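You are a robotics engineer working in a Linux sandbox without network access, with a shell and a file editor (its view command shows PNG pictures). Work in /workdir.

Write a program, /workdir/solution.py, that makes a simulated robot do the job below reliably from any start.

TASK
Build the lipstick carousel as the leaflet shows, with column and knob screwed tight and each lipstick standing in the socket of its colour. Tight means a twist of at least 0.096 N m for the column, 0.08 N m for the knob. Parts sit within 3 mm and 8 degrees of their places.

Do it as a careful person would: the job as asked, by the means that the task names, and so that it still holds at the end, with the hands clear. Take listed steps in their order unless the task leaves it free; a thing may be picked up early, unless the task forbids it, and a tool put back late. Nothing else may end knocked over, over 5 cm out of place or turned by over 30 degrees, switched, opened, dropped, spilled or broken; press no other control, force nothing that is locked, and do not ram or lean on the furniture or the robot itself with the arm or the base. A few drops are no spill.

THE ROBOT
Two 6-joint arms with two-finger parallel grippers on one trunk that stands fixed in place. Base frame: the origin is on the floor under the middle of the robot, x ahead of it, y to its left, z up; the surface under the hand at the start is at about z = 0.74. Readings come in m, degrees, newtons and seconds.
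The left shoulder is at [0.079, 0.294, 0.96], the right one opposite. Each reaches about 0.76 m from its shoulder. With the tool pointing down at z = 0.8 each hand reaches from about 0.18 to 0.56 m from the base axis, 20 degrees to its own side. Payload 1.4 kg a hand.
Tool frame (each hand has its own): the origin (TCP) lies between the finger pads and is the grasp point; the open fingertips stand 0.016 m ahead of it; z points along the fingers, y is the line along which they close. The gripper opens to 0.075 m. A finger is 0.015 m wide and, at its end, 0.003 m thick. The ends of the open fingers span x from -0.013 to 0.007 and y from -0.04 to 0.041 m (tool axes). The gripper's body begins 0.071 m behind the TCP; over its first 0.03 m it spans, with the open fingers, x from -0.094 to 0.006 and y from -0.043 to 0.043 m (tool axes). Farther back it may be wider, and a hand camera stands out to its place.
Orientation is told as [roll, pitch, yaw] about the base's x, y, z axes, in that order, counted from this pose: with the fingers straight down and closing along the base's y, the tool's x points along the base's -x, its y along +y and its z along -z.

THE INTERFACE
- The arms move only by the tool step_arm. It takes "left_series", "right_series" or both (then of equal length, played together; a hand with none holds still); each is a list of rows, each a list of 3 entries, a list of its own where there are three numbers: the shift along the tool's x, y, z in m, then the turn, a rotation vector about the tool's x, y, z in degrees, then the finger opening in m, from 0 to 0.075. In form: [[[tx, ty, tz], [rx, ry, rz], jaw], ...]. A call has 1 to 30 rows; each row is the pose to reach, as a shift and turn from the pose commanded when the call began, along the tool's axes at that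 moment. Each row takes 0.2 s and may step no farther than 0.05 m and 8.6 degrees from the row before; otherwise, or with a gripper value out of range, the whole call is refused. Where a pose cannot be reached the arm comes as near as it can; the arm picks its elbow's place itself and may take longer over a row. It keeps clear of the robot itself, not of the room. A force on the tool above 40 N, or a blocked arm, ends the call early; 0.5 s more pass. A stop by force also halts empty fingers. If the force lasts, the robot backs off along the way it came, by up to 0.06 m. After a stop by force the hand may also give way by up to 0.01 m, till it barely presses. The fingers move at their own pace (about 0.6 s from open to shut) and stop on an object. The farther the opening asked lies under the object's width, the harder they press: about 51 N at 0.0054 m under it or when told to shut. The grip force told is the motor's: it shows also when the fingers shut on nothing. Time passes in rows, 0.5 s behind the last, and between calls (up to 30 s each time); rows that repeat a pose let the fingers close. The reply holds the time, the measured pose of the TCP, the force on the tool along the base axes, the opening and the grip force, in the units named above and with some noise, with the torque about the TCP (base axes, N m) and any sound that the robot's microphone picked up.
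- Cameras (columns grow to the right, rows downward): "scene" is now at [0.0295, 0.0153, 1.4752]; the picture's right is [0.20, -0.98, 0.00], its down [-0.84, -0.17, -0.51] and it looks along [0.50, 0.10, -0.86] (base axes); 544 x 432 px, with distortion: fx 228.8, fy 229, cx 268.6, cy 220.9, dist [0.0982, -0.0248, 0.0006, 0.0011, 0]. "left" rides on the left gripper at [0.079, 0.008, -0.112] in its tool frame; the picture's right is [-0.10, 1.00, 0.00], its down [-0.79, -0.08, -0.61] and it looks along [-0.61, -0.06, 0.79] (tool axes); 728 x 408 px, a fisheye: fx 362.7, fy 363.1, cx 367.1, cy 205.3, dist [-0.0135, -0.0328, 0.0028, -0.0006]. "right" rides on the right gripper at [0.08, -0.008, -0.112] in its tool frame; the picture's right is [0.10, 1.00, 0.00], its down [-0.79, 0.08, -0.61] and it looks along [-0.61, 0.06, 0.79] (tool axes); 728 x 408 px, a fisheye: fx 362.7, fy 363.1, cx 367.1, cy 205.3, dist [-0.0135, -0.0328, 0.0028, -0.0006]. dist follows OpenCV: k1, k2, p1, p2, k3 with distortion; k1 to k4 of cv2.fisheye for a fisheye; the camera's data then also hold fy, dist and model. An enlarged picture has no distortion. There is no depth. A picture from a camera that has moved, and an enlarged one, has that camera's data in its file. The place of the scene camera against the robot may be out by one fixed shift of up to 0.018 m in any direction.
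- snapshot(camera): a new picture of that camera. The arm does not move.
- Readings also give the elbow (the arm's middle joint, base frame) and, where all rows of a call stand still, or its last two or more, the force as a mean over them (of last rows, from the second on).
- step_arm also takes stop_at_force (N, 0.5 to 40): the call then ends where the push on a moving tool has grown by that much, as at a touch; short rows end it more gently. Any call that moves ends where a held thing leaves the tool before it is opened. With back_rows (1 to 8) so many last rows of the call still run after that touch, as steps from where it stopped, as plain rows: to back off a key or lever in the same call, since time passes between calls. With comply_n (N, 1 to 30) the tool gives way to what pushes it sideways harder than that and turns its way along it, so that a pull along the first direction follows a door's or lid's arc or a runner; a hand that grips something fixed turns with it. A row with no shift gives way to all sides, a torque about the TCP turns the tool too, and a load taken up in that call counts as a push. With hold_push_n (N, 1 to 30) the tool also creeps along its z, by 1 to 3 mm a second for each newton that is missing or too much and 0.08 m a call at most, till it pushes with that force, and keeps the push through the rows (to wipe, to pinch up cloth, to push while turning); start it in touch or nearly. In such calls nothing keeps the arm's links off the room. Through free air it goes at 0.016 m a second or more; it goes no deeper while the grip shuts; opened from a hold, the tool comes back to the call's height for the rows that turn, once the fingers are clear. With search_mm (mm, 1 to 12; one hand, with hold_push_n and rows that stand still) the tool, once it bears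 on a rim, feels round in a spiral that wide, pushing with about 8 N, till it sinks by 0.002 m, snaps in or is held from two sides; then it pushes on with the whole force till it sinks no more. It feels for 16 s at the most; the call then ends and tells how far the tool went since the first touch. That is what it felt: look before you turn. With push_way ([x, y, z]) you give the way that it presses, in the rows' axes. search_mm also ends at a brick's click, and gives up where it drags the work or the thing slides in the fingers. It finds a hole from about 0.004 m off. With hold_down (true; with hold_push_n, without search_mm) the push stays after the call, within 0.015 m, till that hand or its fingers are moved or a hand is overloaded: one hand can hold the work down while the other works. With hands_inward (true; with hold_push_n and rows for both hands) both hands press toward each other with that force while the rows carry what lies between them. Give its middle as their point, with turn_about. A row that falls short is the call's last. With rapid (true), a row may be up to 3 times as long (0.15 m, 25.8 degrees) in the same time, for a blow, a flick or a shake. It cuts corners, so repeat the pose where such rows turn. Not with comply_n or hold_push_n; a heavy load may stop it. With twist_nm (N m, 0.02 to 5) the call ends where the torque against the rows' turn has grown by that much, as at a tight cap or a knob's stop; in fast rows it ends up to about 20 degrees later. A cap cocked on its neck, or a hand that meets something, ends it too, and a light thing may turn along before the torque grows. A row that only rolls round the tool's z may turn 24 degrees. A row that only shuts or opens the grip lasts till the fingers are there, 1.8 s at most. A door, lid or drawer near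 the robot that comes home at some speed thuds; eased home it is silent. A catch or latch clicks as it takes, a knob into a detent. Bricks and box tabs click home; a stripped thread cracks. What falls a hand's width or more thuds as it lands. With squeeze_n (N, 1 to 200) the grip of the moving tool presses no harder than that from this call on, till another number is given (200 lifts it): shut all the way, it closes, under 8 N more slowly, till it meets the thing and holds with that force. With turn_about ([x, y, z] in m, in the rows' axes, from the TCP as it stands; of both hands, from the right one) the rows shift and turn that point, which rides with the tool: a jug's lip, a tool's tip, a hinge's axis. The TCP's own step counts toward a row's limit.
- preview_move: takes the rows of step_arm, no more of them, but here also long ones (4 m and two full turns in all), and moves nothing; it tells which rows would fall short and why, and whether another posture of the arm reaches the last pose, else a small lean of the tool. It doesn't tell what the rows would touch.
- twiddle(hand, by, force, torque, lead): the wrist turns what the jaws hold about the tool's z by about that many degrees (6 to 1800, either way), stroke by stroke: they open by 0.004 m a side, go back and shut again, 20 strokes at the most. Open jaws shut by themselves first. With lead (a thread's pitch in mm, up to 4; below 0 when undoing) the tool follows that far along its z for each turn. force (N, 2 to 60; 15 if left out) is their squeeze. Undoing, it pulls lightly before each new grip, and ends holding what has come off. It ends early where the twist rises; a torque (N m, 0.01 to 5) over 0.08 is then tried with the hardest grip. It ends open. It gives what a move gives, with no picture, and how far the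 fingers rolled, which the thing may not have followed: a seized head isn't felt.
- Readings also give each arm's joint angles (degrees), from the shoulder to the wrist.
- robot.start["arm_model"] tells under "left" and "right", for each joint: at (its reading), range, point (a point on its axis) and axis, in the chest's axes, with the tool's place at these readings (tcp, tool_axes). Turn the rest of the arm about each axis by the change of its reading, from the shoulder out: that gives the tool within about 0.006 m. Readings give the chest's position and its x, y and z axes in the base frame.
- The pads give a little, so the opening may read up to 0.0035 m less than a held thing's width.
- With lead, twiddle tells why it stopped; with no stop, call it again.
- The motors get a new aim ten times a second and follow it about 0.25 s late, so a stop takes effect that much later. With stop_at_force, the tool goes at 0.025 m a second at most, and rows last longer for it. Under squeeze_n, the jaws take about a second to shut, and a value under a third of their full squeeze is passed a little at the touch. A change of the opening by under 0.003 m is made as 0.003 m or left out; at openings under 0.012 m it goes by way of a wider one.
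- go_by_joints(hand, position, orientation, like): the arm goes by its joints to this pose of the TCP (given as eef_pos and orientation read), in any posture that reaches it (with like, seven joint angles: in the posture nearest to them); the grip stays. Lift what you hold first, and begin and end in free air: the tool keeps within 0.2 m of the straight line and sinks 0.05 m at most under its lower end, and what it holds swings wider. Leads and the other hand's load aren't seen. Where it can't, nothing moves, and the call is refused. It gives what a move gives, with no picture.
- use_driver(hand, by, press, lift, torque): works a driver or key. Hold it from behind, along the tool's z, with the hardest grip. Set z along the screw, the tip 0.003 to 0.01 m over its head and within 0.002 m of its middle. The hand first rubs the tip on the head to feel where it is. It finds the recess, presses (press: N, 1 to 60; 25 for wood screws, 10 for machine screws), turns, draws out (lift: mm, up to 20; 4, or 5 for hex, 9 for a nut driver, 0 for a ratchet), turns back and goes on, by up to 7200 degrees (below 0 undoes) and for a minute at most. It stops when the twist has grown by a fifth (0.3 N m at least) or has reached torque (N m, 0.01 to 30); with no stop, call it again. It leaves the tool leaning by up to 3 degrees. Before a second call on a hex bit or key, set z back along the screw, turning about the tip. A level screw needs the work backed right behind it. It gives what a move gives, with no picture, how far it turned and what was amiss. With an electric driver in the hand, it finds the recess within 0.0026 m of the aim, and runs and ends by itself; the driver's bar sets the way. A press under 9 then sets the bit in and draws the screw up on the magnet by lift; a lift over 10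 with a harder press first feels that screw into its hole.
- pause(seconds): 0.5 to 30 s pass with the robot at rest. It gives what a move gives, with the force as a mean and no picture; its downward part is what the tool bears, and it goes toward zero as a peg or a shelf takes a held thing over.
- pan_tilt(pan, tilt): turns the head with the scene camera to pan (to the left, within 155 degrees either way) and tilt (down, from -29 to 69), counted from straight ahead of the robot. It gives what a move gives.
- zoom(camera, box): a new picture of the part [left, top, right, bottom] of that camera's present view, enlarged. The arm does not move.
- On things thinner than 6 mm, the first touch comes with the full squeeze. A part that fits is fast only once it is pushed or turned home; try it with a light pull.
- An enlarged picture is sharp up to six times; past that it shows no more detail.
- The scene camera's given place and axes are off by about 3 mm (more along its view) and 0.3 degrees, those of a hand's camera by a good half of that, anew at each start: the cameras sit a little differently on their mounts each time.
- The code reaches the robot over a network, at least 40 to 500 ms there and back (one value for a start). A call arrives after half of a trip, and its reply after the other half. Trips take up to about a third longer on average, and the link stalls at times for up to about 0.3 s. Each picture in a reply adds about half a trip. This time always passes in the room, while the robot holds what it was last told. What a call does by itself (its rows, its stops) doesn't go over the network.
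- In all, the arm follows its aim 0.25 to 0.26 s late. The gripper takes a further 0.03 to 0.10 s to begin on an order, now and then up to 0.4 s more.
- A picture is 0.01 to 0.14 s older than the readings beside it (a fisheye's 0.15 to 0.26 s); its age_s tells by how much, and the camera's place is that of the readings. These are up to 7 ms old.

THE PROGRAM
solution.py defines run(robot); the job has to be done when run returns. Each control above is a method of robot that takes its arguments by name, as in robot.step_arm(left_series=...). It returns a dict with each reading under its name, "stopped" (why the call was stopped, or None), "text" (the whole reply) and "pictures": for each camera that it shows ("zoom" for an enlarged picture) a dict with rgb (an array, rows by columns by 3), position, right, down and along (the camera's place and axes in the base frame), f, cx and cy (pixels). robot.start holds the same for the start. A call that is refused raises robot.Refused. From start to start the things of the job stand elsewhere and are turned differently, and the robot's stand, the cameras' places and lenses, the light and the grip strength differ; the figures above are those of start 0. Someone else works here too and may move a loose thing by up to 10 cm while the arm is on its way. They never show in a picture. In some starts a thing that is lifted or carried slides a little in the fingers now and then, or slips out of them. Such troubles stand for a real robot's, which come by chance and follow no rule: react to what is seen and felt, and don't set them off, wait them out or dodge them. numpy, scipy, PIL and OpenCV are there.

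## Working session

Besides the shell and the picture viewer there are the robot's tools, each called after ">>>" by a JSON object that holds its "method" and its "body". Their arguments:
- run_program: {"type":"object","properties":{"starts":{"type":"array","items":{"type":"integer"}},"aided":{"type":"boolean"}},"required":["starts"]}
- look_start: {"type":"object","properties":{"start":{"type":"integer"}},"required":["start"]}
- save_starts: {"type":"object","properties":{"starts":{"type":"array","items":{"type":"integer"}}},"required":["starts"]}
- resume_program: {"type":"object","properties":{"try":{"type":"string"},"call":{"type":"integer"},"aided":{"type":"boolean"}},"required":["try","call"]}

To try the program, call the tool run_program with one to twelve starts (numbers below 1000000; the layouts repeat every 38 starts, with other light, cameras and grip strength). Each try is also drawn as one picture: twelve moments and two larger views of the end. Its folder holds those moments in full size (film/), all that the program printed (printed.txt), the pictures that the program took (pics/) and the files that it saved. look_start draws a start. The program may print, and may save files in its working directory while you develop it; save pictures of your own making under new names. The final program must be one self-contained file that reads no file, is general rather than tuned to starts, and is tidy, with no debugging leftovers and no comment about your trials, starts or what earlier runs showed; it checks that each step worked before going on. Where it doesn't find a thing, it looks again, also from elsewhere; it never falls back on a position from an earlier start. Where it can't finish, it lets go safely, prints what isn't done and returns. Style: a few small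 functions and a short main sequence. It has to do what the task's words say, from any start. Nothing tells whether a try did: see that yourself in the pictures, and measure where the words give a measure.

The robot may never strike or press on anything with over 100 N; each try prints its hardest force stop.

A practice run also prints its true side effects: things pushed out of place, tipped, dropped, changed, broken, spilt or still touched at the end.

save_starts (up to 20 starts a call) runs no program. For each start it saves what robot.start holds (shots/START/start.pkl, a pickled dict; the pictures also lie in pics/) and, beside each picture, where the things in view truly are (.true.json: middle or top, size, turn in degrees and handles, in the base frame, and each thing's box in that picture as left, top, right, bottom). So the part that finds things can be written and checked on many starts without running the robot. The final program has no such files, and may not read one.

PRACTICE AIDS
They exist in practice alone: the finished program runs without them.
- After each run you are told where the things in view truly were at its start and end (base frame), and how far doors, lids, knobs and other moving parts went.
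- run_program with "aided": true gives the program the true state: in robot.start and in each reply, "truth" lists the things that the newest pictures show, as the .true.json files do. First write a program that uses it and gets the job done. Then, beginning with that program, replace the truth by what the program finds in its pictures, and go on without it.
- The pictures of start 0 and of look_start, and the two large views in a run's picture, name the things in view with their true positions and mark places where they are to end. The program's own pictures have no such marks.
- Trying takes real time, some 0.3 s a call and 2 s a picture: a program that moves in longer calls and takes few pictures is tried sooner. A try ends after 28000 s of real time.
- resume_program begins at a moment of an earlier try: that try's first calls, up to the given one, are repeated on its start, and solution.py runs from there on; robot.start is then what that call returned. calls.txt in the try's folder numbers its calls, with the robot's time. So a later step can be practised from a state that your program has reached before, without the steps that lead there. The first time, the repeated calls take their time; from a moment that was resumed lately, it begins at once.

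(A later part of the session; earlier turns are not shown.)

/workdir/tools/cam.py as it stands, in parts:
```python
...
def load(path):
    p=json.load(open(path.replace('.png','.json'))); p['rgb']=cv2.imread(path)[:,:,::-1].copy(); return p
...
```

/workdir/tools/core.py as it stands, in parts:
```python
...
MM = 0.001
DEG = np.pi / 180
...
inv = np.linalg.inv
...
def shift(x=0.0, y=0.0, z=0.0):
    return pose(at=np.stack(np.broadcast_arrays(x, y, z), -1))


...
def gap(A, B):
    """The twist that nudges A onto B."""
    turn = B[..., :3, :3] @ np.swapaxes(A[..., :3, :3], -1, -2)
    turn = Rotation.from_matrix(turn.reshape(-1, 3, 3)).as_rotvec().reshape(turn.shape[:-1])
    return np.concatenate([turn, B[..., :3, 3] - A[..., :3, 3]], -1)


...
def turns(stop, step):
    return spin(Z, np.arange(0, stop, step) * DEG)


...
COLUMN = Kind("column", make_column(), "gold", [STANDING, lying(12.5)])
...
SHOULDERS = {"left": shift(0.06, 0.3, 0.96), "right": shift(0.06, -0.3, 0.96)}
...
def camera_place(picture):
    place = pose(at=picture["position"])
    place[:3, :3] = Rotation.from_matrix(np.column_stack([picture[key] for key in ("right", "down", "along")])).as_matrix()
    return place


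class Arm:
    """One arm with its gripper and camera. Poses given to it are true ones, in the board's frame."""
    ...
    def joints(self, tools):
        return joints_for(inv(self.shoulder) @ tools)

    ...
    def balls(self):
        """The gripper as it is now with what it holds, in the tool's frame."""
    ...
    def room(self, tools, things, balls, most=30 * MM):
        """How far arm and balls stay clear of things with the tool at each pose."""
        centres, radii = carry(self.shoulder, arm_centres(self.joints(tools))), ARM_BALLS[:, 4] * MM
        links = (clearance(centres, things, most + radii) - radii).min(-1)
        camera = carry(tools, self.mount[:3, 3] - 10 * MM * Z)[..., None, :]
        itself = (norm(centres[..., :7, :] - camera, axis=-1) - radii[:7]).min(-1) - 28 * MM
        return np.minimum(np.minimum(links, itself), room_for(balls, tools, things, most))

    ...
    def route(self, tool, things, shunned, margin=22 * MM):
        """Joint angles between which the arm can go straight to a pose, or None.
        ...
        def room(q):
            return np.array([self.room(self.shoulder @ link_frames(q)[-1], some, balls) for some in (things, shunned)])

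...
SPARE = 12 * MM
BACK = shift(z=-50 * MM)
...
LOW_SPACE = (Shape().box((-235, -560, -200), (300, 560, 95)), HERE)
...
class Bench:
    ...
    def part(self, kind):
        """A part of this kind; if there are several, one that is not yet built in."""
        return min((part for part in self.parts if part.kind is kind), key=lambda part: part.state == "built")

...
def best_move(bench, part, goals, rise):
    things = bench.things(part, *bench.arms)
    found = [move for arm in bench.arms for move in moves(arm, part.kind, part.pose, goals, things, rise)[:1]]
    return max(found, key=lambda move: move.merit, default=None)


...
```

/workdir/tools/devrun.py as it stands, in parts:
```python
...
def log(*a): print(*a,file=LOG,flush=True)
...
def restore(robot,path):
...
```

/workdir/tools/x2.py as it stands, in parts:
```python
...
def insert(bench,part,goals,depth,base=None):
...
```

```bash
cd /workdir && cat tools/build.py tools/devrun.py tools/xlib.py tools/x6.py tools/x7.py tools/mock.py tools/x1.py tools/t_plan.py tools/dev.py
```

```text
import glob,sys,os
os.chdir('/workdir')
parts=[open(f).read().strip('\n') for f in sorted(glob.glob('src/[0-9]*.py'))]
code='\n\n\n'.join(parts)+'\n'
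open('tools/core.py','w').write(code)
compile(code,'core.py','exec')
if len(sys.argv)>1:
    if sys.argv[1]=='final': open('solution.py','w').write(code)
    else: open('solution.py','w').write(code+'\n\n'+open('tools/devrun.py').read()+'\n'+open(sys.argv[1]).read())
print(len(code.splitlines()),'lines')
# ---- development harness
import pickle, time, os, sys, traceback, json
np.set_printoptions(linewidth=200,suppress=True,precision=2)
LOG=open('log.txt','w')
def log(*a): print(*a,file=LOG,flush=True)
class Spy:
    def __init__(s,r): s.r=r; s.start=r.start; s.Refused=r.Refused; s.n=0; s.truth={}; s.clock=0; s.pics=0; s.last=None
    def __getattr__(s,n):
        f=getattr(s.r,n)
        def g(**kw):
            r=f(**kw); s.n+=1; s.clock=r.get('clock',s.clock); s.last=r
            if n in('snapshot','zoom'): s.seen=r.get('truth'); s.pics+=1
            if r.get('stopped'): log('   stopped',s.n,r['stopped'])
            return r
        return g
KINDS={k.name:k for k in [FOOT,RING,LOWER_TIER,UPPER_TIER,DIVIDER,COLUMN,KNOB]+LIPSTICKS}
class Pk(pickle.Pickler):
    def persistent_id(s,o):
        if isinstance(o,Kind): return o.name
        if isinstance(o,Spy): return 'robot'
        if o is LEAFLET: return 'LEAFLET'
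        if o is UNKNOWN_LEAFLET: return 'UNKNOWN_LEAFLET'
def checkpoint(bench,name):
    v=bench.views; bench.views=[]
    st=dict(vars(bench)); st['arms']=[dict(vars(a),calibration=vars(a.calibration),part=a.part and bench.parts.index(a.part),reply=None) for a in bench.arms]; st['parts']=[vars(p) for p in bench.parts]; st['n']=bench.robot.n
    with open(f'cp_{name}.pkl','wb') as f: Pk(f).dump(st)
    bench.views=v; log('== checkpoint',name,'call',bench.robot.n,'clock',round(bench.robot.clock))
def restore(robot,path):
    class U(pickle.Unpickler):
        def persistent_load(s,i): return robot if i=='robot' else KINDS.get(i) or globals()[i]
    st=U(open(path,'rb')).load(); b=Bench.__new__(Bench); robot.n=st.pop('n')
    def mk(c,d): o=c.__new__(c); o.__dict__.update(d); return o
    st['parts']=[mk(Part,d) for d in st['parts']]
    st['arms']=[mk(Arm,dict({'lag':np.zeros(6)}|d,calibration=mk(Calibration,d['calibration']),part=None if d['part'] is None else st['parts'][d['part']])) for d in st['arms']]
    if len(st['parts'])<15: st['parts'].append(Part(FOOT,'built',np.eye(4)))
    b.__dict__.update(st); return b
def true_board(robot):
    o=[o for o in robot.start['truth'] if o['name']=='carousel foot'][0]
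    return shift(*o['centre'][:2],.752)@spin(Z,(o['yaw']+90)*DEG)
def vs_truth(bench,kind,T):
    """estimate minus truth (mm), tilt est/true"""
    c=(T@kind.middle)[:3,3]; L=[o for o in (getattr(bench.robot,'seen',None) or []) if o['name'] in kind.name]
    if not L: return None
    Bi=inv(bench.TB); o=min(L,key=lambda o:norm(carry(Bi,o['centre'])-c))
    return ((c-carry(Bi,o['centre']))/MM).round(1).tolist(),round(np.degrees(np.arccos(np.clip(T[2,2],-1,1))),1),o['tilt']
def keep(view,name):
    m=view.maps; view.maps={}; d={k:v for k,v in vars(view).items() if k!='hiders'}; pickle.dump(d,open(f'v_{name}.pkl','wb')); view.maps=m
U=np.repeat([1/DEG,1/MM],3)
def fetch(bench,part,goals,depth,base=None):
    move=best_move(bench,part,goals,depth+12*MM); arm=move.arm; goal=move.goal
    log(part.kind.name,arm.side,round(move.merit,2))
    take(bench,part,move)
    view=bench.look(arm); g=arm.grip; f=see_grip(arm,view,4*DEG,1*MM)
    log('   grip',(gap(inv(g),inv(arm.grip))*U).round(2),round(f.share,2),f.total,view.located,vs_truth(bench,part.kind,f.pose))
    bench.travel(arm,shift(z=depth+12*MM)@goal@arm.grip)
    view=bench.look(arm); g=arm.grip; f=see_grip(arm,view,2*DEG,.7*MM); keep(view,f'{bench.robot.n}')
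    log('   grip',(gap(inv(g),inv(arm.grip))*U).round(2),round(f.share,2),f.total,view.located,vs_truth(bench,part.kind,f.pose))
    if base:
        f=refit(base,view,spread([.2*DEG,.2*DEG,3*DEG],[.5*MM,.5*MM,.2*MM])); log('   base',(gap(base.pose,f.pose)*U).round(2),round(f.share,2),f.total)
        goal=f.pose@inv(base.pose)@goal; base.pose=f.pose
    return arm,goal,move
def off(arm,goal): return (gap(HERE,inv(goal)@arm.tool@inv(arm.grip))*U).round(1)
def scan(arm,goal,depth,offsets):
    for _ in range(3): arm.sink(shift(z=depth+2.5*MM)@goal@arm.grip); log('  practice',off(arm,goal),arm.force)
    for x,y in offsets:
        arm.sink(goal@shift(x*MM,y*MM,depth-3*MM)@arm.grip,touch=True); log('  peck',x,y,off(arm,goal)[3:],arm.force)
def release(bench,arm,part,goal,width):
    arm.jaws(width+SPARE); arm.part=None; part.state='built'; part.pose=goal
    arm.move(arm.tool@BACK,10*MM); view=bench.look(arm); keep(view,f'{bench.robot.n}')
    f=refit(part,view,spread([1*DEG,1*DEG,2*DEG],1*MM)); log('   after',(gap(goal,f.pose)*U).round(2),round(f.share,2),f.total,vs_truth(bench,part.kind,goal))
def peck_in(arm,goal,depth):
    for _ in range(2): arm.sink(shift(z=depth+2.5*MM)@goal@arm.grip)
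    for k in range(25):
        x,y=.42*np.sqrt(k)*np.array([np.cos(2.4*k),np.sin(2.4*k)]); g=goal@shift(x*MM,y*MM)
        arm.sink(shift(z=depth-3*MM)@g@arm.grip,touch=True); log('  peck',k,off(arm,goal)[3:],arm.force)
        if arm.force[2]<3 and off(arm,goal)[5]<depth/MM-2: return g
    raise Trouble('not in')
def extra(r): return {k:v for k,v in r.items() if not k.startswith(('left_','right_','chest','head','pictures','truth','text'))}
def still(arm,n=2,**kw):
    r=arm.robot.step_arm(**{arm.side+'_series':[[[0,0,0],[0,0,0],arm.opening]]*n},**kw); arm.take_in(r); return r
def feel(arm,goal,push=6,mm=4):
    t=arm.reply['clock']; r=still(arm,2,hold_push_n=push,search_mm=mm,push_way=(-arm.tool[2,:3]).tolist()); log('  feel',round(r['clock']-t,1),extra(r),off(arm,goal),arm.force)
    still(arm); log('  then',off(arm,goal),arm.force); arm.aim=nudge(arm.read,arm.lag)
def wiggle(arm,goal,top,bottom,r,n=24):
    k=np.arange(n); x,y=r*np.sin(2*np.pi*k/5),r*np.sin(2*np.pi*k/7); z=np.linspace(top,bottom,n)
    arm.drive([*(shift(x,y,z)@goal@arm.grip),shift(z=bottom)@goal@arm.grip],touch=True); log('  wiggle',off(arm,goal),arm.force)
def hover(arm,T):
    for _ in range(3):
        arm.move(T,8*MM)
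        if arm.miss(T)<1*MM: break
def tr(robot,*names): return [(o['name'][-6:],o['centre'],o['yaw'],o['tilt']) for o in robot.seen or [] if any(n in o['name'] for n in names)]
def go_in(arm,goal,depth,free=None):
    arm.settle(shift(z=depth+3*MM)@goal@arm.grip); log('start',off(arm,goal),arm.force)
    wiggle(arm,goal,depth+1.5*MM,depth-5*MM,2*MM,18)
U=np.repeat([1/DEG,1/MM],3)
def fetch(bench,part,goals,depth,base=None):
    move=best_move(bench,part,goals,depth+12*MM); arm=move.arm; goal=move.goal
    log(part.kind.name,arm.side,round(move.merit,2))
    take(bench,part,move)
    view=bench.look(arm); g=arm.grip; f=see_grip(arm,view,4*DEG,1*MM)
    log('   grip',(gap(inv(g),inv(arm.grip))*U).round(2),round(f.share,2),f.total,view.located,vs_truth(bench,part.kind,f.pose))
    bench.travel(arm,shift(z=depth+12*MM)@goal@arm.grip)
    view=bench.look(arm); g=arm.grip; f=see_grip(arm,view,2*DEG,.7*MM); keep(view,f'{bench.robot.n}')
    log('   grip',(gap(inv(g),inv(arm.grip))*U).round(2),round(f.share,2),f.total,view.located,vs_truth(bench,part.kind,f.pose))
    if base:
        f=refit(base,view,spread([.2*DEG,.2*DEG,3*DEG],[.5*MM,.5*MM,.2*MM])); log('   base',(gap(base.pose,f.pose)*U).round(2),round(f.share,2),f.total)
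        goal=f.pose@inv(base.pose)@goal; base.pose=f.pose
    return arm,goal,move
def off(arm,goal): return (gap(HERE,inv(goal)@arm.tool@inv(arm.grip))*U).round(1)
def scan(arm,goal,depth,offsets):
    for _ in range(3): arm.sink(shift(z=depth+2.5*MM)@goal@arm.grip); log('  practice',off(arm,goal),arm.force)
    for x,y in offsets:
        arm.sink(goal@shift(x*MM,y*MM,depth-3*MM)@arm.grip,touch=True); log('  peck',x,y,off(arm,goal)[3:],arm.force)
def release(bench,arm,part,goal,width):
    arm.jaws(width+SPARE); arm.part=None; part.state='built'; part.pose=goal
    arm.move(arm.tool@BACK,10*MM); view=bench.look(arm); keep(view,f'{bench.robot.n}')
    f=refit(part,view,spread([1*DEG,1*DEG,2*DEG],1*MM)); log('   after',(gap(goal,f.pose)*U).round(2),round(f.share,2),f.total,vs_truth(bench,part.kind,goal))
def peck_in(arm,goal,depth):
    for _ in range(2): arm.sink(shift(z=depth+2.5*MM)@goal@arm.grip)
    for k in range(25):
        x,y=.42*np.sqrt(k)*np.array([np.cos(2.4*k),np.sin(2.4*k)]); g=goal@shift(x*MM,y*MM)
        arm.sink(shift(z=depth-3*MM)@g@arm.grip,touch=True); log('  peck',k,off(arm,goal)[3:],arm.force)
        if arm.force[2]<3 and off(arm,goal)[5]<depth/MM-2: return g
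    raise Trouble('not in')
def extra(r): return {k:v for k,v in r.items() if not k.startswith(('left_','right_','chest','head','pictures','truth','text'))}
def still(arm,n=2,**kw):
    r=arm.robot.step_arm(**{arm.side+'_series':[[[0,0,0],[0,0,0],arm.opening]]*n},**kw); arm.take_in(r); return r
def feel(arm,goal,push=6,mm=4):
    t=arm.reply['clock']; r=still(arm,2,hold_push_n=push,search_mm=mm,push_way=(-arm.tool[2,:3]).tolist()); log('  feel',round(r['clock']-t,1),extra(r),off(arm,goal),arm.force)
    still(arm); log('  then',off(arm,goal),arm.force); arm.aim=nudge(arm.read,arm.lag)
def wiggle(arm,goal,top,bottom,r,n=24):
    k=np.arange(n); x,y=r*np.sin(2*np.pi*k/5),r*np.sin(2*np.pi*k/7); z=np.linspace(top,bottom,n)
    arm.drive([*(shift(x,y,z)@goal@arm.grip),shift(z=bottom)@goal@arm.grip],touch=True); log('  wiggle',off(arm,goal),arm.force)
def hover(arm,T):
    for _ in range(3):
        arm.move(T,8*MM)
        if arm.miss(T)<1*MM: break
def tr(robot,*names): return [(o['name'][-6:],o['centre'],o['yaw'],o['tilt']) for o in robot.seen or [] if any(n in o['name'] for n in names)]
def go_in(arm,goal,depth,free=None):
    arm.settle(shift(z=depth+3*MM)@goal@arm.grip); log('start',off(arm,goal),arm.force)
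    wiggle(arm,goal,depth+1.5*MM,depth-5*MM,2*MM,18)
def run(robot):
    robot=Spy(robot); bench=restore(robot,'/workdir/runs/011_start16/cp_found.pkl')
    try:
        for kind,z,d in ((RING,16,50),(LOWER_TIER,24,42)):
            p=bench.part(kind); arm,goal,move=fetch(bench,p,shift(z=z*MM)@turns(360,15),d*MM)
            go_in(arm,goal,d*MM); arm.move(goal@arm.grip,5*MM,touch=True); log(off(arm,goal),arm.force); release(bench,arm,p,goal,move.grip['width']); log(tr(robot,'foot'))
        checkpoint(bench,'low')
        p=bench.part(COLUMN); arm,goal,move=fetch(bench,p,shift(z=54*MM)@turns(360,15),12*MM); log('tilt',np.degrees(np.arccos(-arm.tool[2,2])),np.degrees(arm.q),arm.grip[:3,3])
        for x,y in ((1.5,0),(-1.5,0),(0,1.5),(0,-1.5),(0,0)):
            g=goal@shift(x*MM,y*MM); arm.move(shift(z=18*MM)@goal@arm.grip,4*MM,touch=True); go_in(arm,g,12*MM); arm.picture(); log(tr(robot,'foot','column'))
        bench.goal=goal; checkpoint(bench,'col')
    except Trouble as e: print('trouble',e)
U=np.repeat([1/DEG,1/MM],3)
def fetch(bench,part,goals,depth,base=None):
    move=best_move(bench,part,goals,depth+12*MM); arm=move.arm; goal=move.goal
    log(part.kind.name,arm.side,round(move.merit,2))
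    take(bench,part,move)
    view=bench.look(arm); g=arm.grip; f=see_grip(arm,view,4*DEG,1*MM)
    log('   grip',(gap(inv(g),inv(arm.grip))*U).round(2),round(f.share,2),f.total,view.located,vs_truth(bench,part.kind,f.pose))
    bench.travel(arm,shift(z=depth+12*MM)@goal@arm.grip)
    view=bench.look(arm); g=arm.grip; f=see_grip(arm,view,2*DEG,.7*MM); keep(view,f'{bench.robot.n}')
    log('   grip',(gap(inv(g),inv(arm.grip))*U).round(2),round(f.share,2),f.total,view.located,vs_truth(bench,part.kind,f.pose))
    if base:
        f=refit(base,view,spread([.2*DEG,.2*DEG,3*DEG],[.5*MM,.5*MM,.2*MM])); log('   base',(gap(base.pose,f.pose)*U).round(2),round(f.share,2),f.total)
        goal=f.pose@inv(base.pose)@goal; base.pose=f.pose
    return arm,goal,move
def off(arm,goal): return (gap(HERE,inv(goal)@arm.tool@inv(arm.grip))*U).round(1)
def scan(arm,goal,depth,offsets):
    for _ in range(3): arm.sink(shift(z=depth+2.5*MM)@goal@arm.grip); log('  practice',off(arm,goal),arm.force)
    for x,y in offsets:
        arm.sink(goal@shift(x*MM,y*MM,depth-3*MM)@arm.grip,touch=True); log('  peck',x,y,off(arm,goal)[3:],arm.force)
def release(bench,arm,part,goal,width):
    arm.jaws(width+SPARE); arm.part=None; part.state='built'; part.pose=goal
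    arm.move(arm.tool@BACK,10*MM); view=bench.look(arm); keep(view,f'{bench.robot.n}')
    f=refit(part,view,spread([1*DEG,1*DEG,2*DEG],1*MM)); log('   after',(gap(goal,f.pose)*U).round(2),round(f.share,2),f.total,vs_truth(bench,part.kind,goal))
def peck_in(arm,goal,depth):
    for _ in range(2): arm.sink(shift(z=depth+2.5*MM)@goal@arm.grip)
    for k in range(25):
        x,y=.42*np.sqrt(k)*np.array([np.cos(2.4*k),np.sin(2.4*k)]); g=goal@shift(x*MM,y*MM)
        arm.sink(shift(z=depth-3*MM)@g@arm.grip,touch=True); log('  peck',k,off(arm,goal)[3:],arm.force)
        if arm.force[2]<3 and off(arm,goal)[5]<depth/MM-2: return g
    raise Trouble('not in')
def extra(r): return {k:v for k,v in r.items() if not k.startswith(('left_','right_','chest','head','pictures','truth','text'))}
def still(arm,n=2,**kw):
    r=arm.robot.step_arm(**{arm.side+'_series':[[[0,0,0],[0,0,0],arm.opening]]*n},**kw); arm.take_in(r); return r
def feel(arm,goal,push=6,mm=4):
    t=arm.reply['clock']; r=still(arm,2,hold_push_n=push,search_mm=mm,push_way=(-arm.tool[2,:3]).tolist()); log('  feel',round(r['clock']-t,1),extra(r),off(arm,goal),arm.force)
    still(arm); log('  then',off(arm,goal),arm.force); arm.aim=nudge(arm.read,arm.lag)
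def wiggle(arm,goal,top,bottom,r,n=24):
    k=np.arange(n); x,y=r*np.sin(2*np.pi*k/5),r*np.sin(2*np.pi*k/7); z=np.linspace(top,bottom,n)
    arm.drive([*(shift(x,y,z)@goal@arm.grip),shift(z=bottom)@goal@arm.grip],touch=True); log('  wiggle',off(arm,goal),arm.force)
def hover(arm,T):
    for _ in range(3):
        arm.move(T,8*MM)
        if arm.miss(T)<1*MM: break
def run(robot):
    robot=Spy(robot); bench=restore(robot,'/workdir/runs/017_start16/cp_low.pkl')
    try:
        p=bench.part(COLUMN); arm,goal,move=fetch(bench,p,shift(z=54*MM)@turns(360,15),12*MM); log('tilt',np.degrees(np.arccos(-arm.tool[2,2])),np.degrees(arm.q))
        for x,y in ((0,0),(1.5,0),(-1.5,0),(0,1.5),(0,-1.5),(0,0)):
            g=goal@shift(x*MM,y*MM); arm.move(shift(z=17*MM)@g@arm.grip,touch=True); hover(arm,shift(z=16*MM)@g@arm.grip); log('start',x,y,off(arm,goal),arm.force)
            log('  rel',(gap(goal,g)*U)[3:]); wiggle(arm,g,14*MM,7*MM,2.2*MM)
        checkpoint(bench,'col'); arm.picture(); log(robot.seen and [o for o in robot.seen if o['name'] in('column','carousel foot')])
    except Trouble as e: print('trouble',e)
from dev import *
class Mock:
    """Ideal kinematics, no pictures."""
    def __init__(s,st):
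        s.start=pickle.load(open(f'/workdir/shots/{st}/start.pkl','rb')); s.T={h:readpose(s.start,h) for h in ('left','right')}; s.w={'left':.075,'right':.075}; s.t=0
    def reply(s):
        r=dict(stopped=None,clock=s.t,text='')
        for h,T in s.T.items():
            r[h+'_eef_pos']=T[:3,3].tolist(); r[h+'_orientation']=Rotation.from_matrix(T[:3,:3]@R0).as_euler('xyz',degrees=True).tolist(); r[h+'_gripper_width']=s.w[h]
        return r
    def step_arm(s,**kw):
        for h in s.T:
            rows=kw.get(h+'_series')
            if rows:
                s.T[h]=s.T[h]@pose(np.radians(rows[-1][1]),rows[-1][0]); s.w[h]=rows[-1][2]; s.t+=0.2*len(rows)+0.8
        return s.reply()
def bench(st):
    b=Bench.__new__(Bench); b.find_own_place=lambda:None; b.__init__(Mock(st)); [a.follow([a.q,HOME]) for a in b.arms]; b.stand_at(inv(cam.board(st)))
    for a in b.arms: a.calibration=Calibration(a.shoulder)
    def look(arm):
        v=type('V',(),dict(place=arm.tool@arm.mount,located=True)); b.views=b.views[-23:]+[v]; return v
    b.look=look
    return b
def layout(st):
    b=bench(st); leaf,res=pickle.load(open(f'/workdir/view/found{st}.pkl','rb')); b.leaflet=(LEAFLET,leaf); tp=true_parts(st); b.unknown=[]
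    for n,T in res:
        p=Part(KINDS[n]); p.pose=T.copy(); p.rests=True
        c=min([q[1] for q in tp if q[0] in n],key=lambda c:norm(c-p.middle))
        if norm(c-p.middle)>.003: p.pose[:3,3]+=c-p.middle
        b.parts.append(p)
    return b
def run(robot):
    robot=Spy(robot); bench=Bench(robot); bench.TB=true_board(robot); bench.find_own_place(); log('own place',robot.n,robot.clock)
    first=bench.views
    find_lost(bench)
    for p in bench.parts:
        log(p.kind.name,p.state,p.flat,None if p.pose is None else (p.middle/MM).round(1))
    for a in bench.arms: bench.park(a)
    checkpoint(bench,'found'); print('calls',robot.n,'pics',robot.pics,'clock',round(robot.clock),'lost',[p.kind.name for p in bench.parts if p.state=='lost'])
from mock import *
t=time.process_time()
print({k.name[:5]:len(grips_for(k)) for k in list(KINDS.values())[:7]},len(gripper_corners(.03)),time.process_time()-t)
AR=turns(360,15)
for st in ([int(a) for a in sys.argv[1:]] or SURVEYED):
    b=layout(st); t=time.process_time(); s=''; P=lambda n:[p for p in b.parts if n in p.kind.name]
    low,up=P('lower')[0],P('upper')[0]; free=list(range(4))
    for p in P('ring')+[low]+P('divider')+P('column')+[up]+P('knob')+P('lipstick'):
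        n=p.kind.name
        if n=='divider': goals=np.array([low.pose@spin(Z,k*np.pi/2)@shift(.044,0,.005)@f for k in free for f in turns(360,180)]); rise=.035
        elif 'lipstick' in n: goals=up.pose@shift(*SOCKETS[LIPSTICKS.index(p.kind)]*MM,.005)@AR; rise=.03
        else: z,rise={'bearing ring':(14,.065),'lower tier':(22,.056),'column':(52,.027),'upper tier':(102,.05),'knob':(126,.025)}[n]; goals=shift(z=z*MM)@AR
        things=b.things(but=[p]+b.arms)
        M=sorted([m for arm in b.arms for m in moves(arm,p.kind,p.pose,goals,things,rise)[:1]],key=lambda m:-m.merit)
        tl=lambda T:round(np.degrees(np.arccos(-T[2,2])))
        if M:
            m=M[0]; s+=f" {n[:3]} {m.arm.side[0]}{m.merit:.1f}/{tl(m.start@m.grip['tool'])}/{tl(m.goal@m.grip['tool'])}"; p.pose=m.goal
        else: s+=f' {n[:3]} NONE{180-tl(p.pose)}'; p.pose=goals[0]
        if n=='divider': free.remove(min(free,key=lambda k:norm(carry(low.pose@spin(Z,k*np.pi/2),[.044,0,0])-p.pose[:3,3])))
    print(st,s,'cpu %.0f'%(time.process_time()-t),flush=True)
import sys; sys.path.insert(0,'/workdir/tools')
import pickle, json, time, glob
from core import *
import core
import cam
np.set_printoptions(linewidth=200,suppress=True,precision=2)
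R0=np.diag([-1.,1,-1])
def readpose(r,h):
    T=pose(at=r[h+'_eef_pos']); T[:3,:3]=Rotation.from_euler('xyz',r[h+'_orientation'],degrees=True).as_matrix()@R0; return T
def draw(view,things,sc=1,im=None,hiders=(),col=(0,255,0),gamma=0.7):
    if im is None:
        im=cv2.resize((255*(view.rgb/255.)**gamma).astype(np.uint8),None,fx=sc,fy=sc,interpolation=cv2.INTER_CUBIC)
    for shape,T in things:
        f=Fit.__new__(Fit); f.shape=shape; f.pose=T
        P=f.edges_in(view,hiders)[0]
        for u in view.project(carry(T,P)): cv2.circle(im,tuple(np.round(((u+0.5)*sc-0.5)*16).astype(int).tolist()),12,col,-1,cv2.LINE_AA,4)
    return im
def sheet(ims,cols,out='/workdir/view/a.png'):
    h=max(i.shape[0] for i in ims); w=max(i.shape[1] for i in ims); rows=-(-len(ims)//cols); M=np.zeros((rows*h,cols*w,3),np.uint8)
    for k,i in enumerate(ims): M[k//cols*h:k//cols*h+i.shape[0],k%cols*w:k%cols*w+i.shape[1]]=i
    cv2.imwrite(out,M[:,:,::-1])
def section(view,c,half,z0,z1,k=10,axis=Z,step=5):
    c=np.array(c,float)*MM; u=unit(np.cross(axis,view.place[:3,3]-c))
    zs=np.arange(z1,z0,-1/k); rs=np.arange(-half,half,1/k)
    P=c+rs[None,:,None]*MM*u+zs[:,None,None]*MM*axis
    im=view.pick(view.rgb,view.project(P),how=cv2.INTER_CUBIC).astype(np.float32); im=(255*np.clip(im/np.percentile(im,99.5),0,1)**0.8).astype(np.uint8)
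    for z in range(int(np.ceil(z0/step)*step),int(z1),step):
        r=min(int(round((z1-z)*k)),len(zs)-1); im[r,::5]=(0,255,255); cv2.putText(im,str(z),(0,r),0,0.4,(0,255,255))
    for x in range(int(np.ceil(-half/step)*step),int(half),step):
        q=int(round((x+half)*k)); im[::5,q]=(0,255,255); cv2.putText(im,str(x),(q,10),0,0.35,(0,255,255))
    return im
def calibrate(make,p0,groups,prior,rounds=4,reach=4,sig=2.0,hiders=lambda g:()):
    """groups: list of (views, pose); each group's pose is free within prior. Fits the parameters."""
    from scipy.optimize import least_squares
    names=list(p0); p=np.array([p0[k] for k in names],float); start=p.copy(); mk=lambda p: make(**dict(zip(names,p)))
    poses=[g[1] for g in groups]
    for it in range(rounds):
        H=np.eye(len(p))/sig**2; b=(start-p)/sig**2; sh=mk(p); alts=[mk(p+1e-3*e) for e in np.eye(len(p))]; res=[]; shares=[]
        for gi,g in enumerate(groups):
            f=Fit(sh,g[1],prior,g[0],hiders(g),(2 if it else 4)*MM,poses[gi]); poses[gi]=T=f.pose; shares.append(f.share)
            if f.share<0.25: continue
            A=[];B=[];m=[]
            for v in g[0]:
                eye=carry(inv(T),v.place[:3,3]); size=v.pixel_size(T[:3,3]); pitch=np.clip(5*size,1.2*MM,4*MM)
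                P,al,out,col=sh.edges(eye,pitch); keep=v.shows(carry(T,P))
                keep[keep]=in_sight(v.place[:3,3],carry(T,(P+0.5*MM*out)[keep]),[(sh,T),*hiders(g)])
                if keep.sum()<3: continue
                noise=np.hypot(0.3,0.12*MM/size); R=T[:3,:3].T; W=carry(T,P[keep])
                n,found,ok=find_edges(v,W,al[keep]@R,out[keep]@R,col[keep],max(reach*(1.5 if it==0 else 1),1.2*MM/size)); u=v.project(W); ms=((found-u)*n).sum(1)
                Jp=[]
                for a in alts:
                    P2=a.edges(eye,pitch)[0]
                    Jp.append(((v.project(carry(T,P2[keep]))-u)*n).sum(1)/1e-3 if len(P2)==len(P) else 0*ms)
                sl=np.stack([((v.project(W+1e-5*e)-u)*n).sum(1)/1e-5 for e in (X,Y,Z)],1); Jt=np.hstack([np.cross(W-T[:3,3],sl),sl])
                sk=noise*(4 if it<rounds/2 else 1.5); w=ok/np.sqrt(1+(ms/sk)**2)/sk/2
                A.append(np.array(Jp).T*w[:,None]); B.append(Jt*w[:,None]); m.append(ms*w); res+=list(np.abs(ms[ok])*size/MM)
            if not A: continue
            A=np.vstack(A);B=np.vstack(B);m=np.concatenate(m); C=inv(B.T@B+inv(prior)); bt=B.T@m-inv(prior)@gap(g[1],T)
            H+=A.T@A-A.T@B@C@B.T@A; b+=A.T@m-A.T@B@C@bt
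        p=p+np.linalg.solve(H,b)
    print('median miss mm',np.median(res).round(3),'share',np.percentile(shares,[10,50,90]),{k:(round(float(v),2),round(float(s),2)) for k,v,s in zip(names,p,np.sqrt(np.diag(inv(H))))})
    return mk(p),poses
def asview(d):
    v=View.__new__(View); v.__dict__.update(d)
    if v.lens.get('model')=='fisheye': cv2.circle(v.masked,(int(v.lens['cx']),int(v.lens['cy'])),int(v.lens['f']*1.48),2,int(v.lens['f']))
    return v
def survey(st):
    L=pickle.load(open(sorted(glob.glob(f'/workdir/runs/*_start{st}/survey.pkl'))[-1],'rb'))
    L['views']=[asview(d) for d in L['views']]; L['scenes']=[asview(d) for d in L['scenes']]
    return L
SURVEYED=[0,2,3,4,5,7,8,9,10,11,12,13,16]
def true_parts(st):
    Bi=inv(cam.board(st)); out=[]
    for o in cam.truth(st):
        if o['name'] in('bearing ring','lower tier','divider','upper tier','lipstick','column','knob'):
            out.append((o['name'],carry(Bi,o['centre']),o['tilt'],o['yaw']+np.degrees(np.arctan2(Bi[1,0],Bi[0,0]))))
    return out
def crop(v,c,half=0.045,n=120):
    e=v.place[:3,3]; F=frame(c-e,c,v.place[:3,0]); g=np.linspace(-half,half,n)
    P=carry(F,np.stack([*np.meshgrid(g,g),np.zeros((n,n))],-1).reshape(-1,3)).reshape(n,n,3)
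    return v.pick(v.rgb,v.project(P),how=cv2.INTER_CUBIC)
KINDS={k.name:k for k in [RING,LOWER_TIER,UPPER_TIER,DIVIDER,COLUMN,KNOB]+LIPSTICKS}
def overlay(v,kind,T,n=200,hiders=(),half=None,gamma=.75,slop=.35*MM):
    """crop about the part, with the model's edge points: green matched, red not"""
    c=(T@kind.middle)[:3,3]; half=half or 0.6*norm(kind.shape.high-kind.shape.low)*(.8 if 'tier' in kind.name else 1)
    u=v.project(c[None])[0]; r=half/v.pixel_size(c); k=n/(2*r)
    M=np.array([[k,0,n/2-k*u[0]],[0,k,n/2-k*u[1]]]); im=cv2.warpAffine(v.rgb,M,(n,n),flags=cv2.INTER_CUBIC); im=(255*np.clip(im/max(np.percentile(im,99.5),1),0,1)**gamma).astype(np.uint8)
    f=Fit.__new__(Fit); f.shape=kind.shape; f.pose=T; f.slop=slop; E=f.edges_in(v,hiders)
    if len(E[0]):
        _,P,nrm,found,noise,_=f.match(v,*E,0); good=P[np.abs(((found-v.project(carry(T,P)))*nrm).sum(1))<2.2*noise]
        for Q,col in((E[0],(255,0,0)),(good,(0,255,0))):
            for p in v.project(carry(T,Q)): cv2.circle(im,tuple(np.round((M@[*p,1])*16).astype(int).tolist()),12,col,-1,cv2.LINE_AA,4)
    return im
```

```bash
cd /workdir && export PYTHONPATH=$PYTHONPATH:/workdir/tools OMP_NUM_THREADS=1 && python tools/build.py && cat runs/019_start16/log.txt && cat > tools/off.py <<'E'
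# offline access to checkpoints
import os,sys
sys.path.insert(0,'/workdir/tools')
from core import *
os.makedirs('/tmp/w',exist_ok=True); os.chdir('/tmp/w')
exec(open('/workdir/tools/devrun.py').read())
class Dummy: pass
E
cat > /tmp/t1.py <<'E'
from off import *
b=restore(Dummy(),'/workdir/runs/019_start16/cp_low.pkl')
p=b.part(COLUMN)
for i in range(3):
    m=best_move(b,p,shift(z=54*MM)@turns(360,15),24*MM); arm=m.arm
    T=m.start@m.grip['tool']@BACK
    arm.opening=m.grip['width']+SPARE
    things=b.things(arm)
    print(arm.side,m.merit,np.degrees(arm.q),np.degrees(arm.joints(T)), [np.degrees(a.q) for a in b.arms], [a.width for a in b.arms])
    for k,t in enumerate(things):
        r=arm.room(np.array([arm.tool,T]),[t],arm.balls())
        if r.min()<0.029: print('   ',k,r/MM)
    print([arm.route(T,things,s) is not None for s in ([LOW_SPACE],[])])
E
python /tmp/t1.py
```

```text
1581 lines
bearing ring left -0.65
   grip [ 0.26 -0.06  0.01  0.44 -0.17 -0.41] 0.78 64 True ([-0.2, 0.6, 0.9], np.float64(0.2), 0)
   grip [-0.19 -1.6  -0.02  0.18  0.26  0.35] 0.58 66 True ([-0.2, 1.2, 0.7], np.float64(1.8), 1)
start [ 0.   0.1  0.1  0.1  0.1 53.5] [-5.8  3.7 -0.5]
  wiggle [ 0.2  0.3  0.1 -1.3 -0.  42.5] [ 1.6 -0.9 -0.4]
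[ 0.2  0.2  0.1 -0.8  0.4  1.1] [-0.3 -0.4  2.9]
   after [-0.14 -0.2  -0.   -0.26 -0.16 -0.56] 0.79 57 ([0.0, 0.0, -0.2], np.float64(0.0), 0)
[('l foot', [0.48, 0.14, 0.785], -90.0, 0)]
lower tier left -0.03
   grip [-0.51  0.56  0.14  0.03  1.08 -0.81] 0.65 364 True ([0.0, 1.0, 1.5], np.float64(0.8), 0)
   grip [ 0.14 -0.31 -0.1  -0.13 -0.2  -0.07] 0.61 363 True ([0.1, -0.2, 0.4], np.float64(1.1), 1)
start [-0.1  0.2  0.1 -0.2 -0.2 44.4] [ 2.2 -2.  -1.4]
  wiggle [-0.1  0.3  0.  -0.4 -0.1 37.1] [-1.7  1.1 -1.7]
[-0.1  0.3 -0.1  0.4 -0.8  0.7] [-1.9  1.8 -0.5]
   after [-0.06  0.05 -0.04 -0.44  0.27  1.3 ] 0.86 384 ([0.0, 0.0, -0.4], np.float64(0.0), 0)
[('l foot', [0.48, 0.14, 0.785], -90.0, 0)]
== checkpoint low call 124 clock 250
column left -0.0
left -0.0008626107473822062 [-31.17  52.73 -29.99 -17.34  12.83 -73.82] [-42.47  41.67  -8.15 -33.74   1.67 -97.45] [array([-31.17,  52.73, -29.99, -17.34,  12.83, -73.82]), array([ -5.36, -28.86,  24.67, -21.16,   3.41,   3.4 ])] [0.0398, 0.075]
    15 [30.   12.69]
    18 [24.76 30.  ]
[True, True]
left -0.0008626107473822062 [-31.17  52.73 -29.99 -17.34  12.83 -73.82] [-42.47  41.67  -8.15 -33.74   1.67 -97.45] [array([-31.17,  52.73, -29.99, -17.34,  12.83, -73.82]), array([ -5.36, -28.86,  24.67, -21.16,   3.41,   3.4 ])] [0.0398, 0.075]
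    15 [30.   12.69]
    18 [24.76 30.  ]
[True, True]
left -6.085812269612331e-07 [-31.17  52.73 -29.99 -17.34  12.83 -73.82] [-41.38  45.34 -14.93 -30.4    0.03 -78.53] [array([-31.17,  52.73, -29.99, -17.34,  12.83, -73.82]), array([ -5.36, -28.86,  24.67, -21.16,   3.41,   3.4 ])] [0.0398, 0.075]
    15 [30.   12.62]
    18 [24.76 30.  ]
[True, True]
```

```bash
cd /workdir && export PYTHONPATH=$PYTHONPATH:/workdir/tools OMP_NUM_THREADS=1 && tail -5 runs/019_start16/calls.txt; cat runs/019_start16/printed.txt; cat > /tmp/t1.py <<'E'
from off import *
b=restore(Dummy(),'/workdir/runs/019_start16/cp_low.pkl')
p=b.part(COLUMN)
for i in range(14):
    m=best_move(b,p,shift(z=54*MM)@turns(360,15),24*MM); arm=m.arm
    T=m.start@m.grip['tool']@BACK
    arm.opening=m.grip['width']+SPARE
    things=b.things(arm)
    t=time.process_time()
    print(arm.side,np.degrees(arm.joints(T)),arm.room(np.array([arm.tool,T]),things,arm.balls())/MM,arm.room(np.array([arm.tool,T]),[LOW_SPACE],arm.balls())/MM,[arm.route(T,things,s) is not None for s in ([LOW_SPACE],[])],round(time.process_time()-t,1))
E
python /tmp/t1.py
```

```text
120 245.7 s pause
121 246.1 s snapshot
122 247.6 s pause
123 248.0 s snapshot
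124 249.6 s pause
trouble no clear way for the left arm
left [-42.47  41.67  -8.15 -33.74   1.67 -97.45] [24.76 12.69] [-11.11 -35.81] [True, True] 0.0
left [-42.47  41.67  -8.15 -33.74   1.67 -97.45] [24.76 12.69] [-11.11 -35.81] [True, True] 0.1
left [-41.38  45.34 -14.93 -30.4    0.03 -78.53] [24.76 12.62] [-11.11 -35.59] [True, True] 0.1
left [-42.52  43.77 -11.82 -31.87   1.68 -87.39] [24.76 12.69] [-11.11 -35.81] [True, True] 0.1
left [-42.47  41.67  -8.15 -33.74   1.67 -97.45] [24.76 12.69] [-11.11 -35.81] [True, True] 0.1
left [-41.49  43.58 -11.82 -31.76   0.03 -88.42] [24.76 12.62] [-11.11 -35.59] [True, True] 0.1
left [-41.11  47.1  -18.08 -29.01   0.03 -68.8 ] [24.76 12.62] [-11.11 -35.59] [True, True] 0.4
left [-40.88  52.33 -27.27 -23.95   1.27 -49.02] [24.76 12.69] [-11.11 -35.81] [True, True] 0.2
left [-42.77  48.8  -21.65 -25.66   3.52 -67.09] [24.76 14.9 ] [-11.11 -30.48] [False, True] 2.2
left [-42.37  45.94 -15.66 -29.91   1.64 -77.54] [24.76 12.69] [-11.11 -35.81] [True, True] 0.1
left [-43.32  43.51 -12.57 -30.75   3.24 -86.59] [24.76 14.9 ] [-11.11 -29.53] [False, True] 2.2
left [-43.15  46.59 -16.32 -29.37   3.83 -76.74] [24.76 12.52] [-11.11 -36.17] [True, True] 0.1
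left [-43.3   41.61  -7.51 -34.55   3.91 -96.63] [24.76 12.52] [-11.11 -36.16] [True, True] 0.1
left [-43.28  41.07  -8.31 -33.13   3.22 -96.64] [24.76 14.9 ] [-11.11 -29.53] [False, True] 1.8
```

```bash
cd /workdir && sed -n 85,125p runs/019_start16/calls.txt; ls runs/019_start16/ runs/019_start16/pics | tail -40; for f in $(ls runs/019_start16/pics/*.json | tail -4); do python -c "
import json,sys
d=json.load(open('$f')); print('$f',{k:v for k,v in d.items() if k in('position','age_s','along')})"; done
```

```text
85 177.8 s pause
86 183.8 s step_arm
87 188.9 s step_arm
88 189.2 s snapshot
89 190.8 s pause
90 191.2 s snapshot
91 192.8 s pause
92 193.2 s snapshot
93 194.7 s pause
94 196.7 s step_arm
95 198.6 s step_arm
96 199.9 s step_arm
97 202.0 s step_arm
98 204.1 s step_arm
99 204.4 s snapshot
100 206.0 s pause
101 206.4 s snapshot
102 208.0 s pause
103 208.4 s snapshot
104 210.0 s pause
105 217.0 s step_arm
106 223.3 s step_arm
107 223.7 s snapshot
108 225.3 s pause
109 225.7 s snapshot
110 227.3 s pause
111 227.7 s snapshot
112 229.2 s pause
113 230.8 s step_arm
114 232.1 s step_arm
115 237.1 s step_arm
116 239.7 s step_arm
117 241.4 s step_arm
118 243.7 s step_arm
119 244.1 s snapshot
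120 245.7 s pause
121 246.1 s snapshot
122 247.6 s pause
123 248.0 s snapshot
124 249.6 s pause
084_left.json
084_left.png
087_left.json
087_left.png
090_left.json
090_left.png
093_left.json
093_left.png
095_left.json
095_left.png
103_left.json
103_left.png
106_left.json
106_left.png
108_left.json
108_left.png
113_left.json
113_left.png
115_left.json
115_left.png
117_left.json
117_left.png
125_left.json
125_left.png
128_left.json
128_left.png
130_left.json
130_left.png
135_left.json
135_left.png
137_left.json
137_left.png
139_left.json
139_left.png
149_left.json
149_left.png
151_left.json
151_left.png
153_left.json
153_left.png
runs/019_start16/pics/139_left.json {'position': [0.5076, 0.1916, 0.9883], 'along': [-0.2011, -0.3883, -0.8993], 'age_s': 0.156}
runs/019_start16/pics/149_left.json {'position': [0.5052, 0.1816, 0.9837], 'along': [-0.1911, -0.3642, -0.9115], 'age_s': 0.176}
runs/019_start16/pics/151_left.json {'position': [0.5052, 0.1816, 0.9838], 'along': [-0.191, -0.3642, -0.9115], 'age_s': 0.168}
runs/019_start16/pics/153_left.json {'position': [0.5052, 0.1816, 0.9838], 'along': [-0.191, -0.3642, -0.9115], 'age_s': 0.173}
```

```bash
cd /workdir && export PYTHONPATH=$PYTHONPATH:/workdir/tools OMP_NUM_THREADS=1 && sed -n 1,85p runs/019_start16/calls.txt | awk '{printf "%s:%s ",$1,$4}'; echo; cat > /tmp/t1.py <<'E'
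from off import *
import json
b=restore(Dummy(),'/workdir/runs/019_start16/cp_low.pkl')
arm=b.arms[0]
pic=json.load(open('/workdir/runs/019_start16/pics/153_left.json'))
print(gap(SHOULDERS['left']@arm.read@arm.told_mount,camera_place(pic))*np.repeat([1/DEG,1/MM],3))
print(arm.told_mount[:3,3]/MM,(inv(SHOULDERS['left']@arm.read)@camera_place(pic))[:3,3]/MM, arm.mount[:3,3]/MM)
for st in list(range(20)):
    s=pickle.load(open(f'/workdir/shots/{st}/start.pkl','rb')); r=Dummy(); r.start=s
    print(st,[ (Arm(r,h).told_mount[:3,3]/MM).round(1) for h in ('left','right')])
E
python /tmp/t1.py
```

```text
1:step_arm 2:step_arm 3:step_arm 4:snapshot 5:step_arm 6:snapshot 7:step_arm 8:step_arm 9:snapshot 10:pause 11:snapshot 12:pause 13:snapshot 14:pause 15:step_arm 16:snapshot 17:step_arm 18:snapshot 19:pause 20:snapshot 21:step_arm 22:snapshot 23:step_arm 24:snapshot 25:step_arm 26:snapshot 27:step_arm 28:snapshot 29:step_arm 30:step_arm 31:snapshot 32:pause 33:snapshot 34:pause 35:snapshot 36:pause 37:step_arm 38:snapshot 39:step_arm 40:snapshot 41:pause 42:snapshot 43:pause 44:snapshot 45:pause 46:step_arm 47:snapshot 48:step_arm 49:snapshot 50:step_arm 51:step_arm 52:snapshot 53:pause 54:snapshot 55:pause 56:snapshot 57:pause 58:step_arm 59:step_arm 60:step_arm 61:step_arm 62:snapshot 63:pause 64:snapshot 65:pause 66:snapshot 67:pause 68:step_arm 69:snapshot 70:pause 71:snapshot 72:pause 73:snapshot 74:pause 75:step_arm 76:step_arm 77:step_arm 78:step_arm 79:step_arm 80:snapshot 81:pause 82:snapshot 83:pause 84:snapshot 85:pause 
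[ 0.08  0.2   0.06 -1.42 -0.09  0.04]
[  79.57    8.16 -112.41] [  79.12    6.82 -112.52] [  79.9     7.68 -114.29]
0 [array([  78.3,    7.9, -112.6]), array([  78.8,   -7.7, -112.1])]
1 [array([  78.3,    6.9, -112.6]), array([  78.7,   -8.4, -112.6])]
2 [array([  79.7,    7.3, -112.5]), array([  79.2,   -8.1, -112.2])]
3 [array([  79.9,    8.2, -112.6]), array([  79.2,   -7.5, -112.1])]
4 [array([  79.3,    7. , -112.7]), array([  79.3,   -8.1, -112.3])]
5 [array([  78.3,    7.6, -112.9]), array([  78.6,   -8. , -112.1])]
6 [array([  79.7,    7. , -112.5]), array([  79.7,   -8.1, -112.2])]
7 [array([  78.4,    6.8, -112.6]), array([  78.9,   -8.1, -112.1])]
8 [array([  78.1,    8.3, -112.7]), array([  78.2,   -7.5, -112.3])]
9 [array([  79. ,    7.1, -112.6]), array([  80.,   -8., -112.])]
10 [array([  78.4,    7.1, -112.7]), array([  78.8,   -7.9, -112.1])]
11 [array([  79.3,    8.6, -112.4]), array([  79.4,   -7.4, -112.3])]
12 [array([  79.7,    8.3, -112.4]), array([  79.5,   -7.2, -112.1])]
13 [array([  78.8,    6.8, -112.8]), array([  79. ,   -8.2, -112.2])]
14 [array([  79.7,    7.6, -112.5]), array([  79.5,   -7.6, -112.3])]
15 [array([  78.5,    8.6, -112.6]), array([  78.4,   -7.3, -112.5])]
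16 [array([  79.6,    8.2, -112.4]), array([  79.4,   -7.5, -112.2])]
17 [array([  78.4,    7.8, -112.1]), array([  78.5,   -7.6, -112.5])]
18 [array([  79.5,    7.2, -112.8]), array([  79.5,   -8.1, -112.4])]
19 [array([  80. ,    7.5, -112.6]), array([  79.6,   -7.9, -112.3])]
```

```bash
cd /workdir && export PYTHONPATH=$PYTHONPATH:/workdir/tools OMP_NUM_THREADS=1 && ls runs/ runs/005_start16 | head -60; cat > /tmp/t1.py <<'E'
from off import *
L=pickle.load(open('/workdir/runs/005_start16/log.pkl','rb'))
print(type(L),len(L)); e=L[1]; print(type(e), e.keys() if isinstance(e,dict) else [type(x) for x in e])
E
python /tmp/t1.py
```

```text
runs/:
002_start0
004_start3
005_start10
005_start16
006_start16
007_start11
008_start0
008_start7
009_start0
009_start11
009_start7
010_start1
010_start10
010_start12
010_start13
010_start16
010_start2
010_start3
010_start4
010_start5
010_start6
010_start8
010_start9
011_start0
011_start1
011_start16
012_start0
013_start1
014_start0
015_start0
016_start16
017_start16
018_start16
019_start16

runs/005_start16:
calls.txt
film
film.png
log.pkl
log2.pkl
log3.pkl
log4.pkl
pics
printed.txt
solution.py
<class 'dict'> 2Traceback (most recent call last):
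  File "/tmp/t1.py", line 3, in <module>
    print(type(L),len(L)); e=L[1]; print(type(e), e.keys() if isinstance(e,dict) else [type(x) for x in e])
                             ~^^^
KeyError: 1
```

```bash
cd /workdir && export PYTHONPATH=$PYTHONPATH:/workdir/tools OMP_NUM_THREADS=1 && cat > /tmp/t1.py <<'E'
from off import *
L=pickle.load(open('/workdir/runs/005_start16/log.pkl','rb'))
print(L.keys())
for k,v in L.items():
    print(k,type(v),len(v))
    if isinstance(v,list):
        e=v[1]; print({a:(type(b).__name__) for a,b in e.items()} if isinstance(e,dict) else [type(x) for x in e])
E
python /tmp/t1.py; sed -n 1,60p runs/005_start16/solution.py
```

```text
dict_keys(['log', 'start'])
log <class 'list'> 68
{'h': 'str', 'r': 'dict', 'cmd': 'ndarray', 'pic': 'dict'}
start <class 'dict'> 24
import sys; sys.path.insert(0,'/workdir/tools')
import numpy as np, pickle
from drive import *
def run(robot):
    foot=np.array([o for o in robot.start['truth'] if o['name']=='carousel foot'][0]['centre'])
    H={h:Hand(robot,h) for h in ('left','right')}
    rng=np.random.default_rng(1); log=[]
    def shot(h):
        a=robot.snapshot(camera=h)['pictures'][h]
        log.append(dict(h=h,r={k:v for k,v in H[h].r.items() if k!='pictures'},cmd=H[h].cmd,pic=a))
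    for h,sg in (('left',1),('right',-1)):
        o='right' if h=='left' else 'left'
        H[o].go(tool([0.28,-sg*0.3+(0.1 if o=='left' else 0.05),1.0],[0,0,0]))
        n=0
        while n<22:
            p=np.array([foot[0]+rng.uniform(-0.13,0.03),foot[1]+sg*rng.uniform(-0.06,0.2),rng.uniform(0.87,0.97)])
            rpy=[rng.uniform(-30,30),rng.uniform(-20,15),rng.uniform(-50,50)] if n%2 else [0,0,rng.uniform(-60,60)]
            T=tool(p,rpy); q,e=H[h].kin.ik(T,H[h].q())
            if e>1e-4 or np.min(np.minimum(q-H[h].kin.lim[:,0],H[h].kin.lim[:,1]-q))<0.05: continue
            H[h].go(T,hold=2); shot(h); n+=1
            if n%6==0:
                for d in ([0,0.005,0],[0,-0.005,0],[0.005,0,0],[-0.005,0,0]):
                    H[h].go(H[h].cmd@mat(p=d),hold=2); shot(h)
    pickle.dump(dict(log=log,start=robot.start),open('log.pkl','wb'))
```

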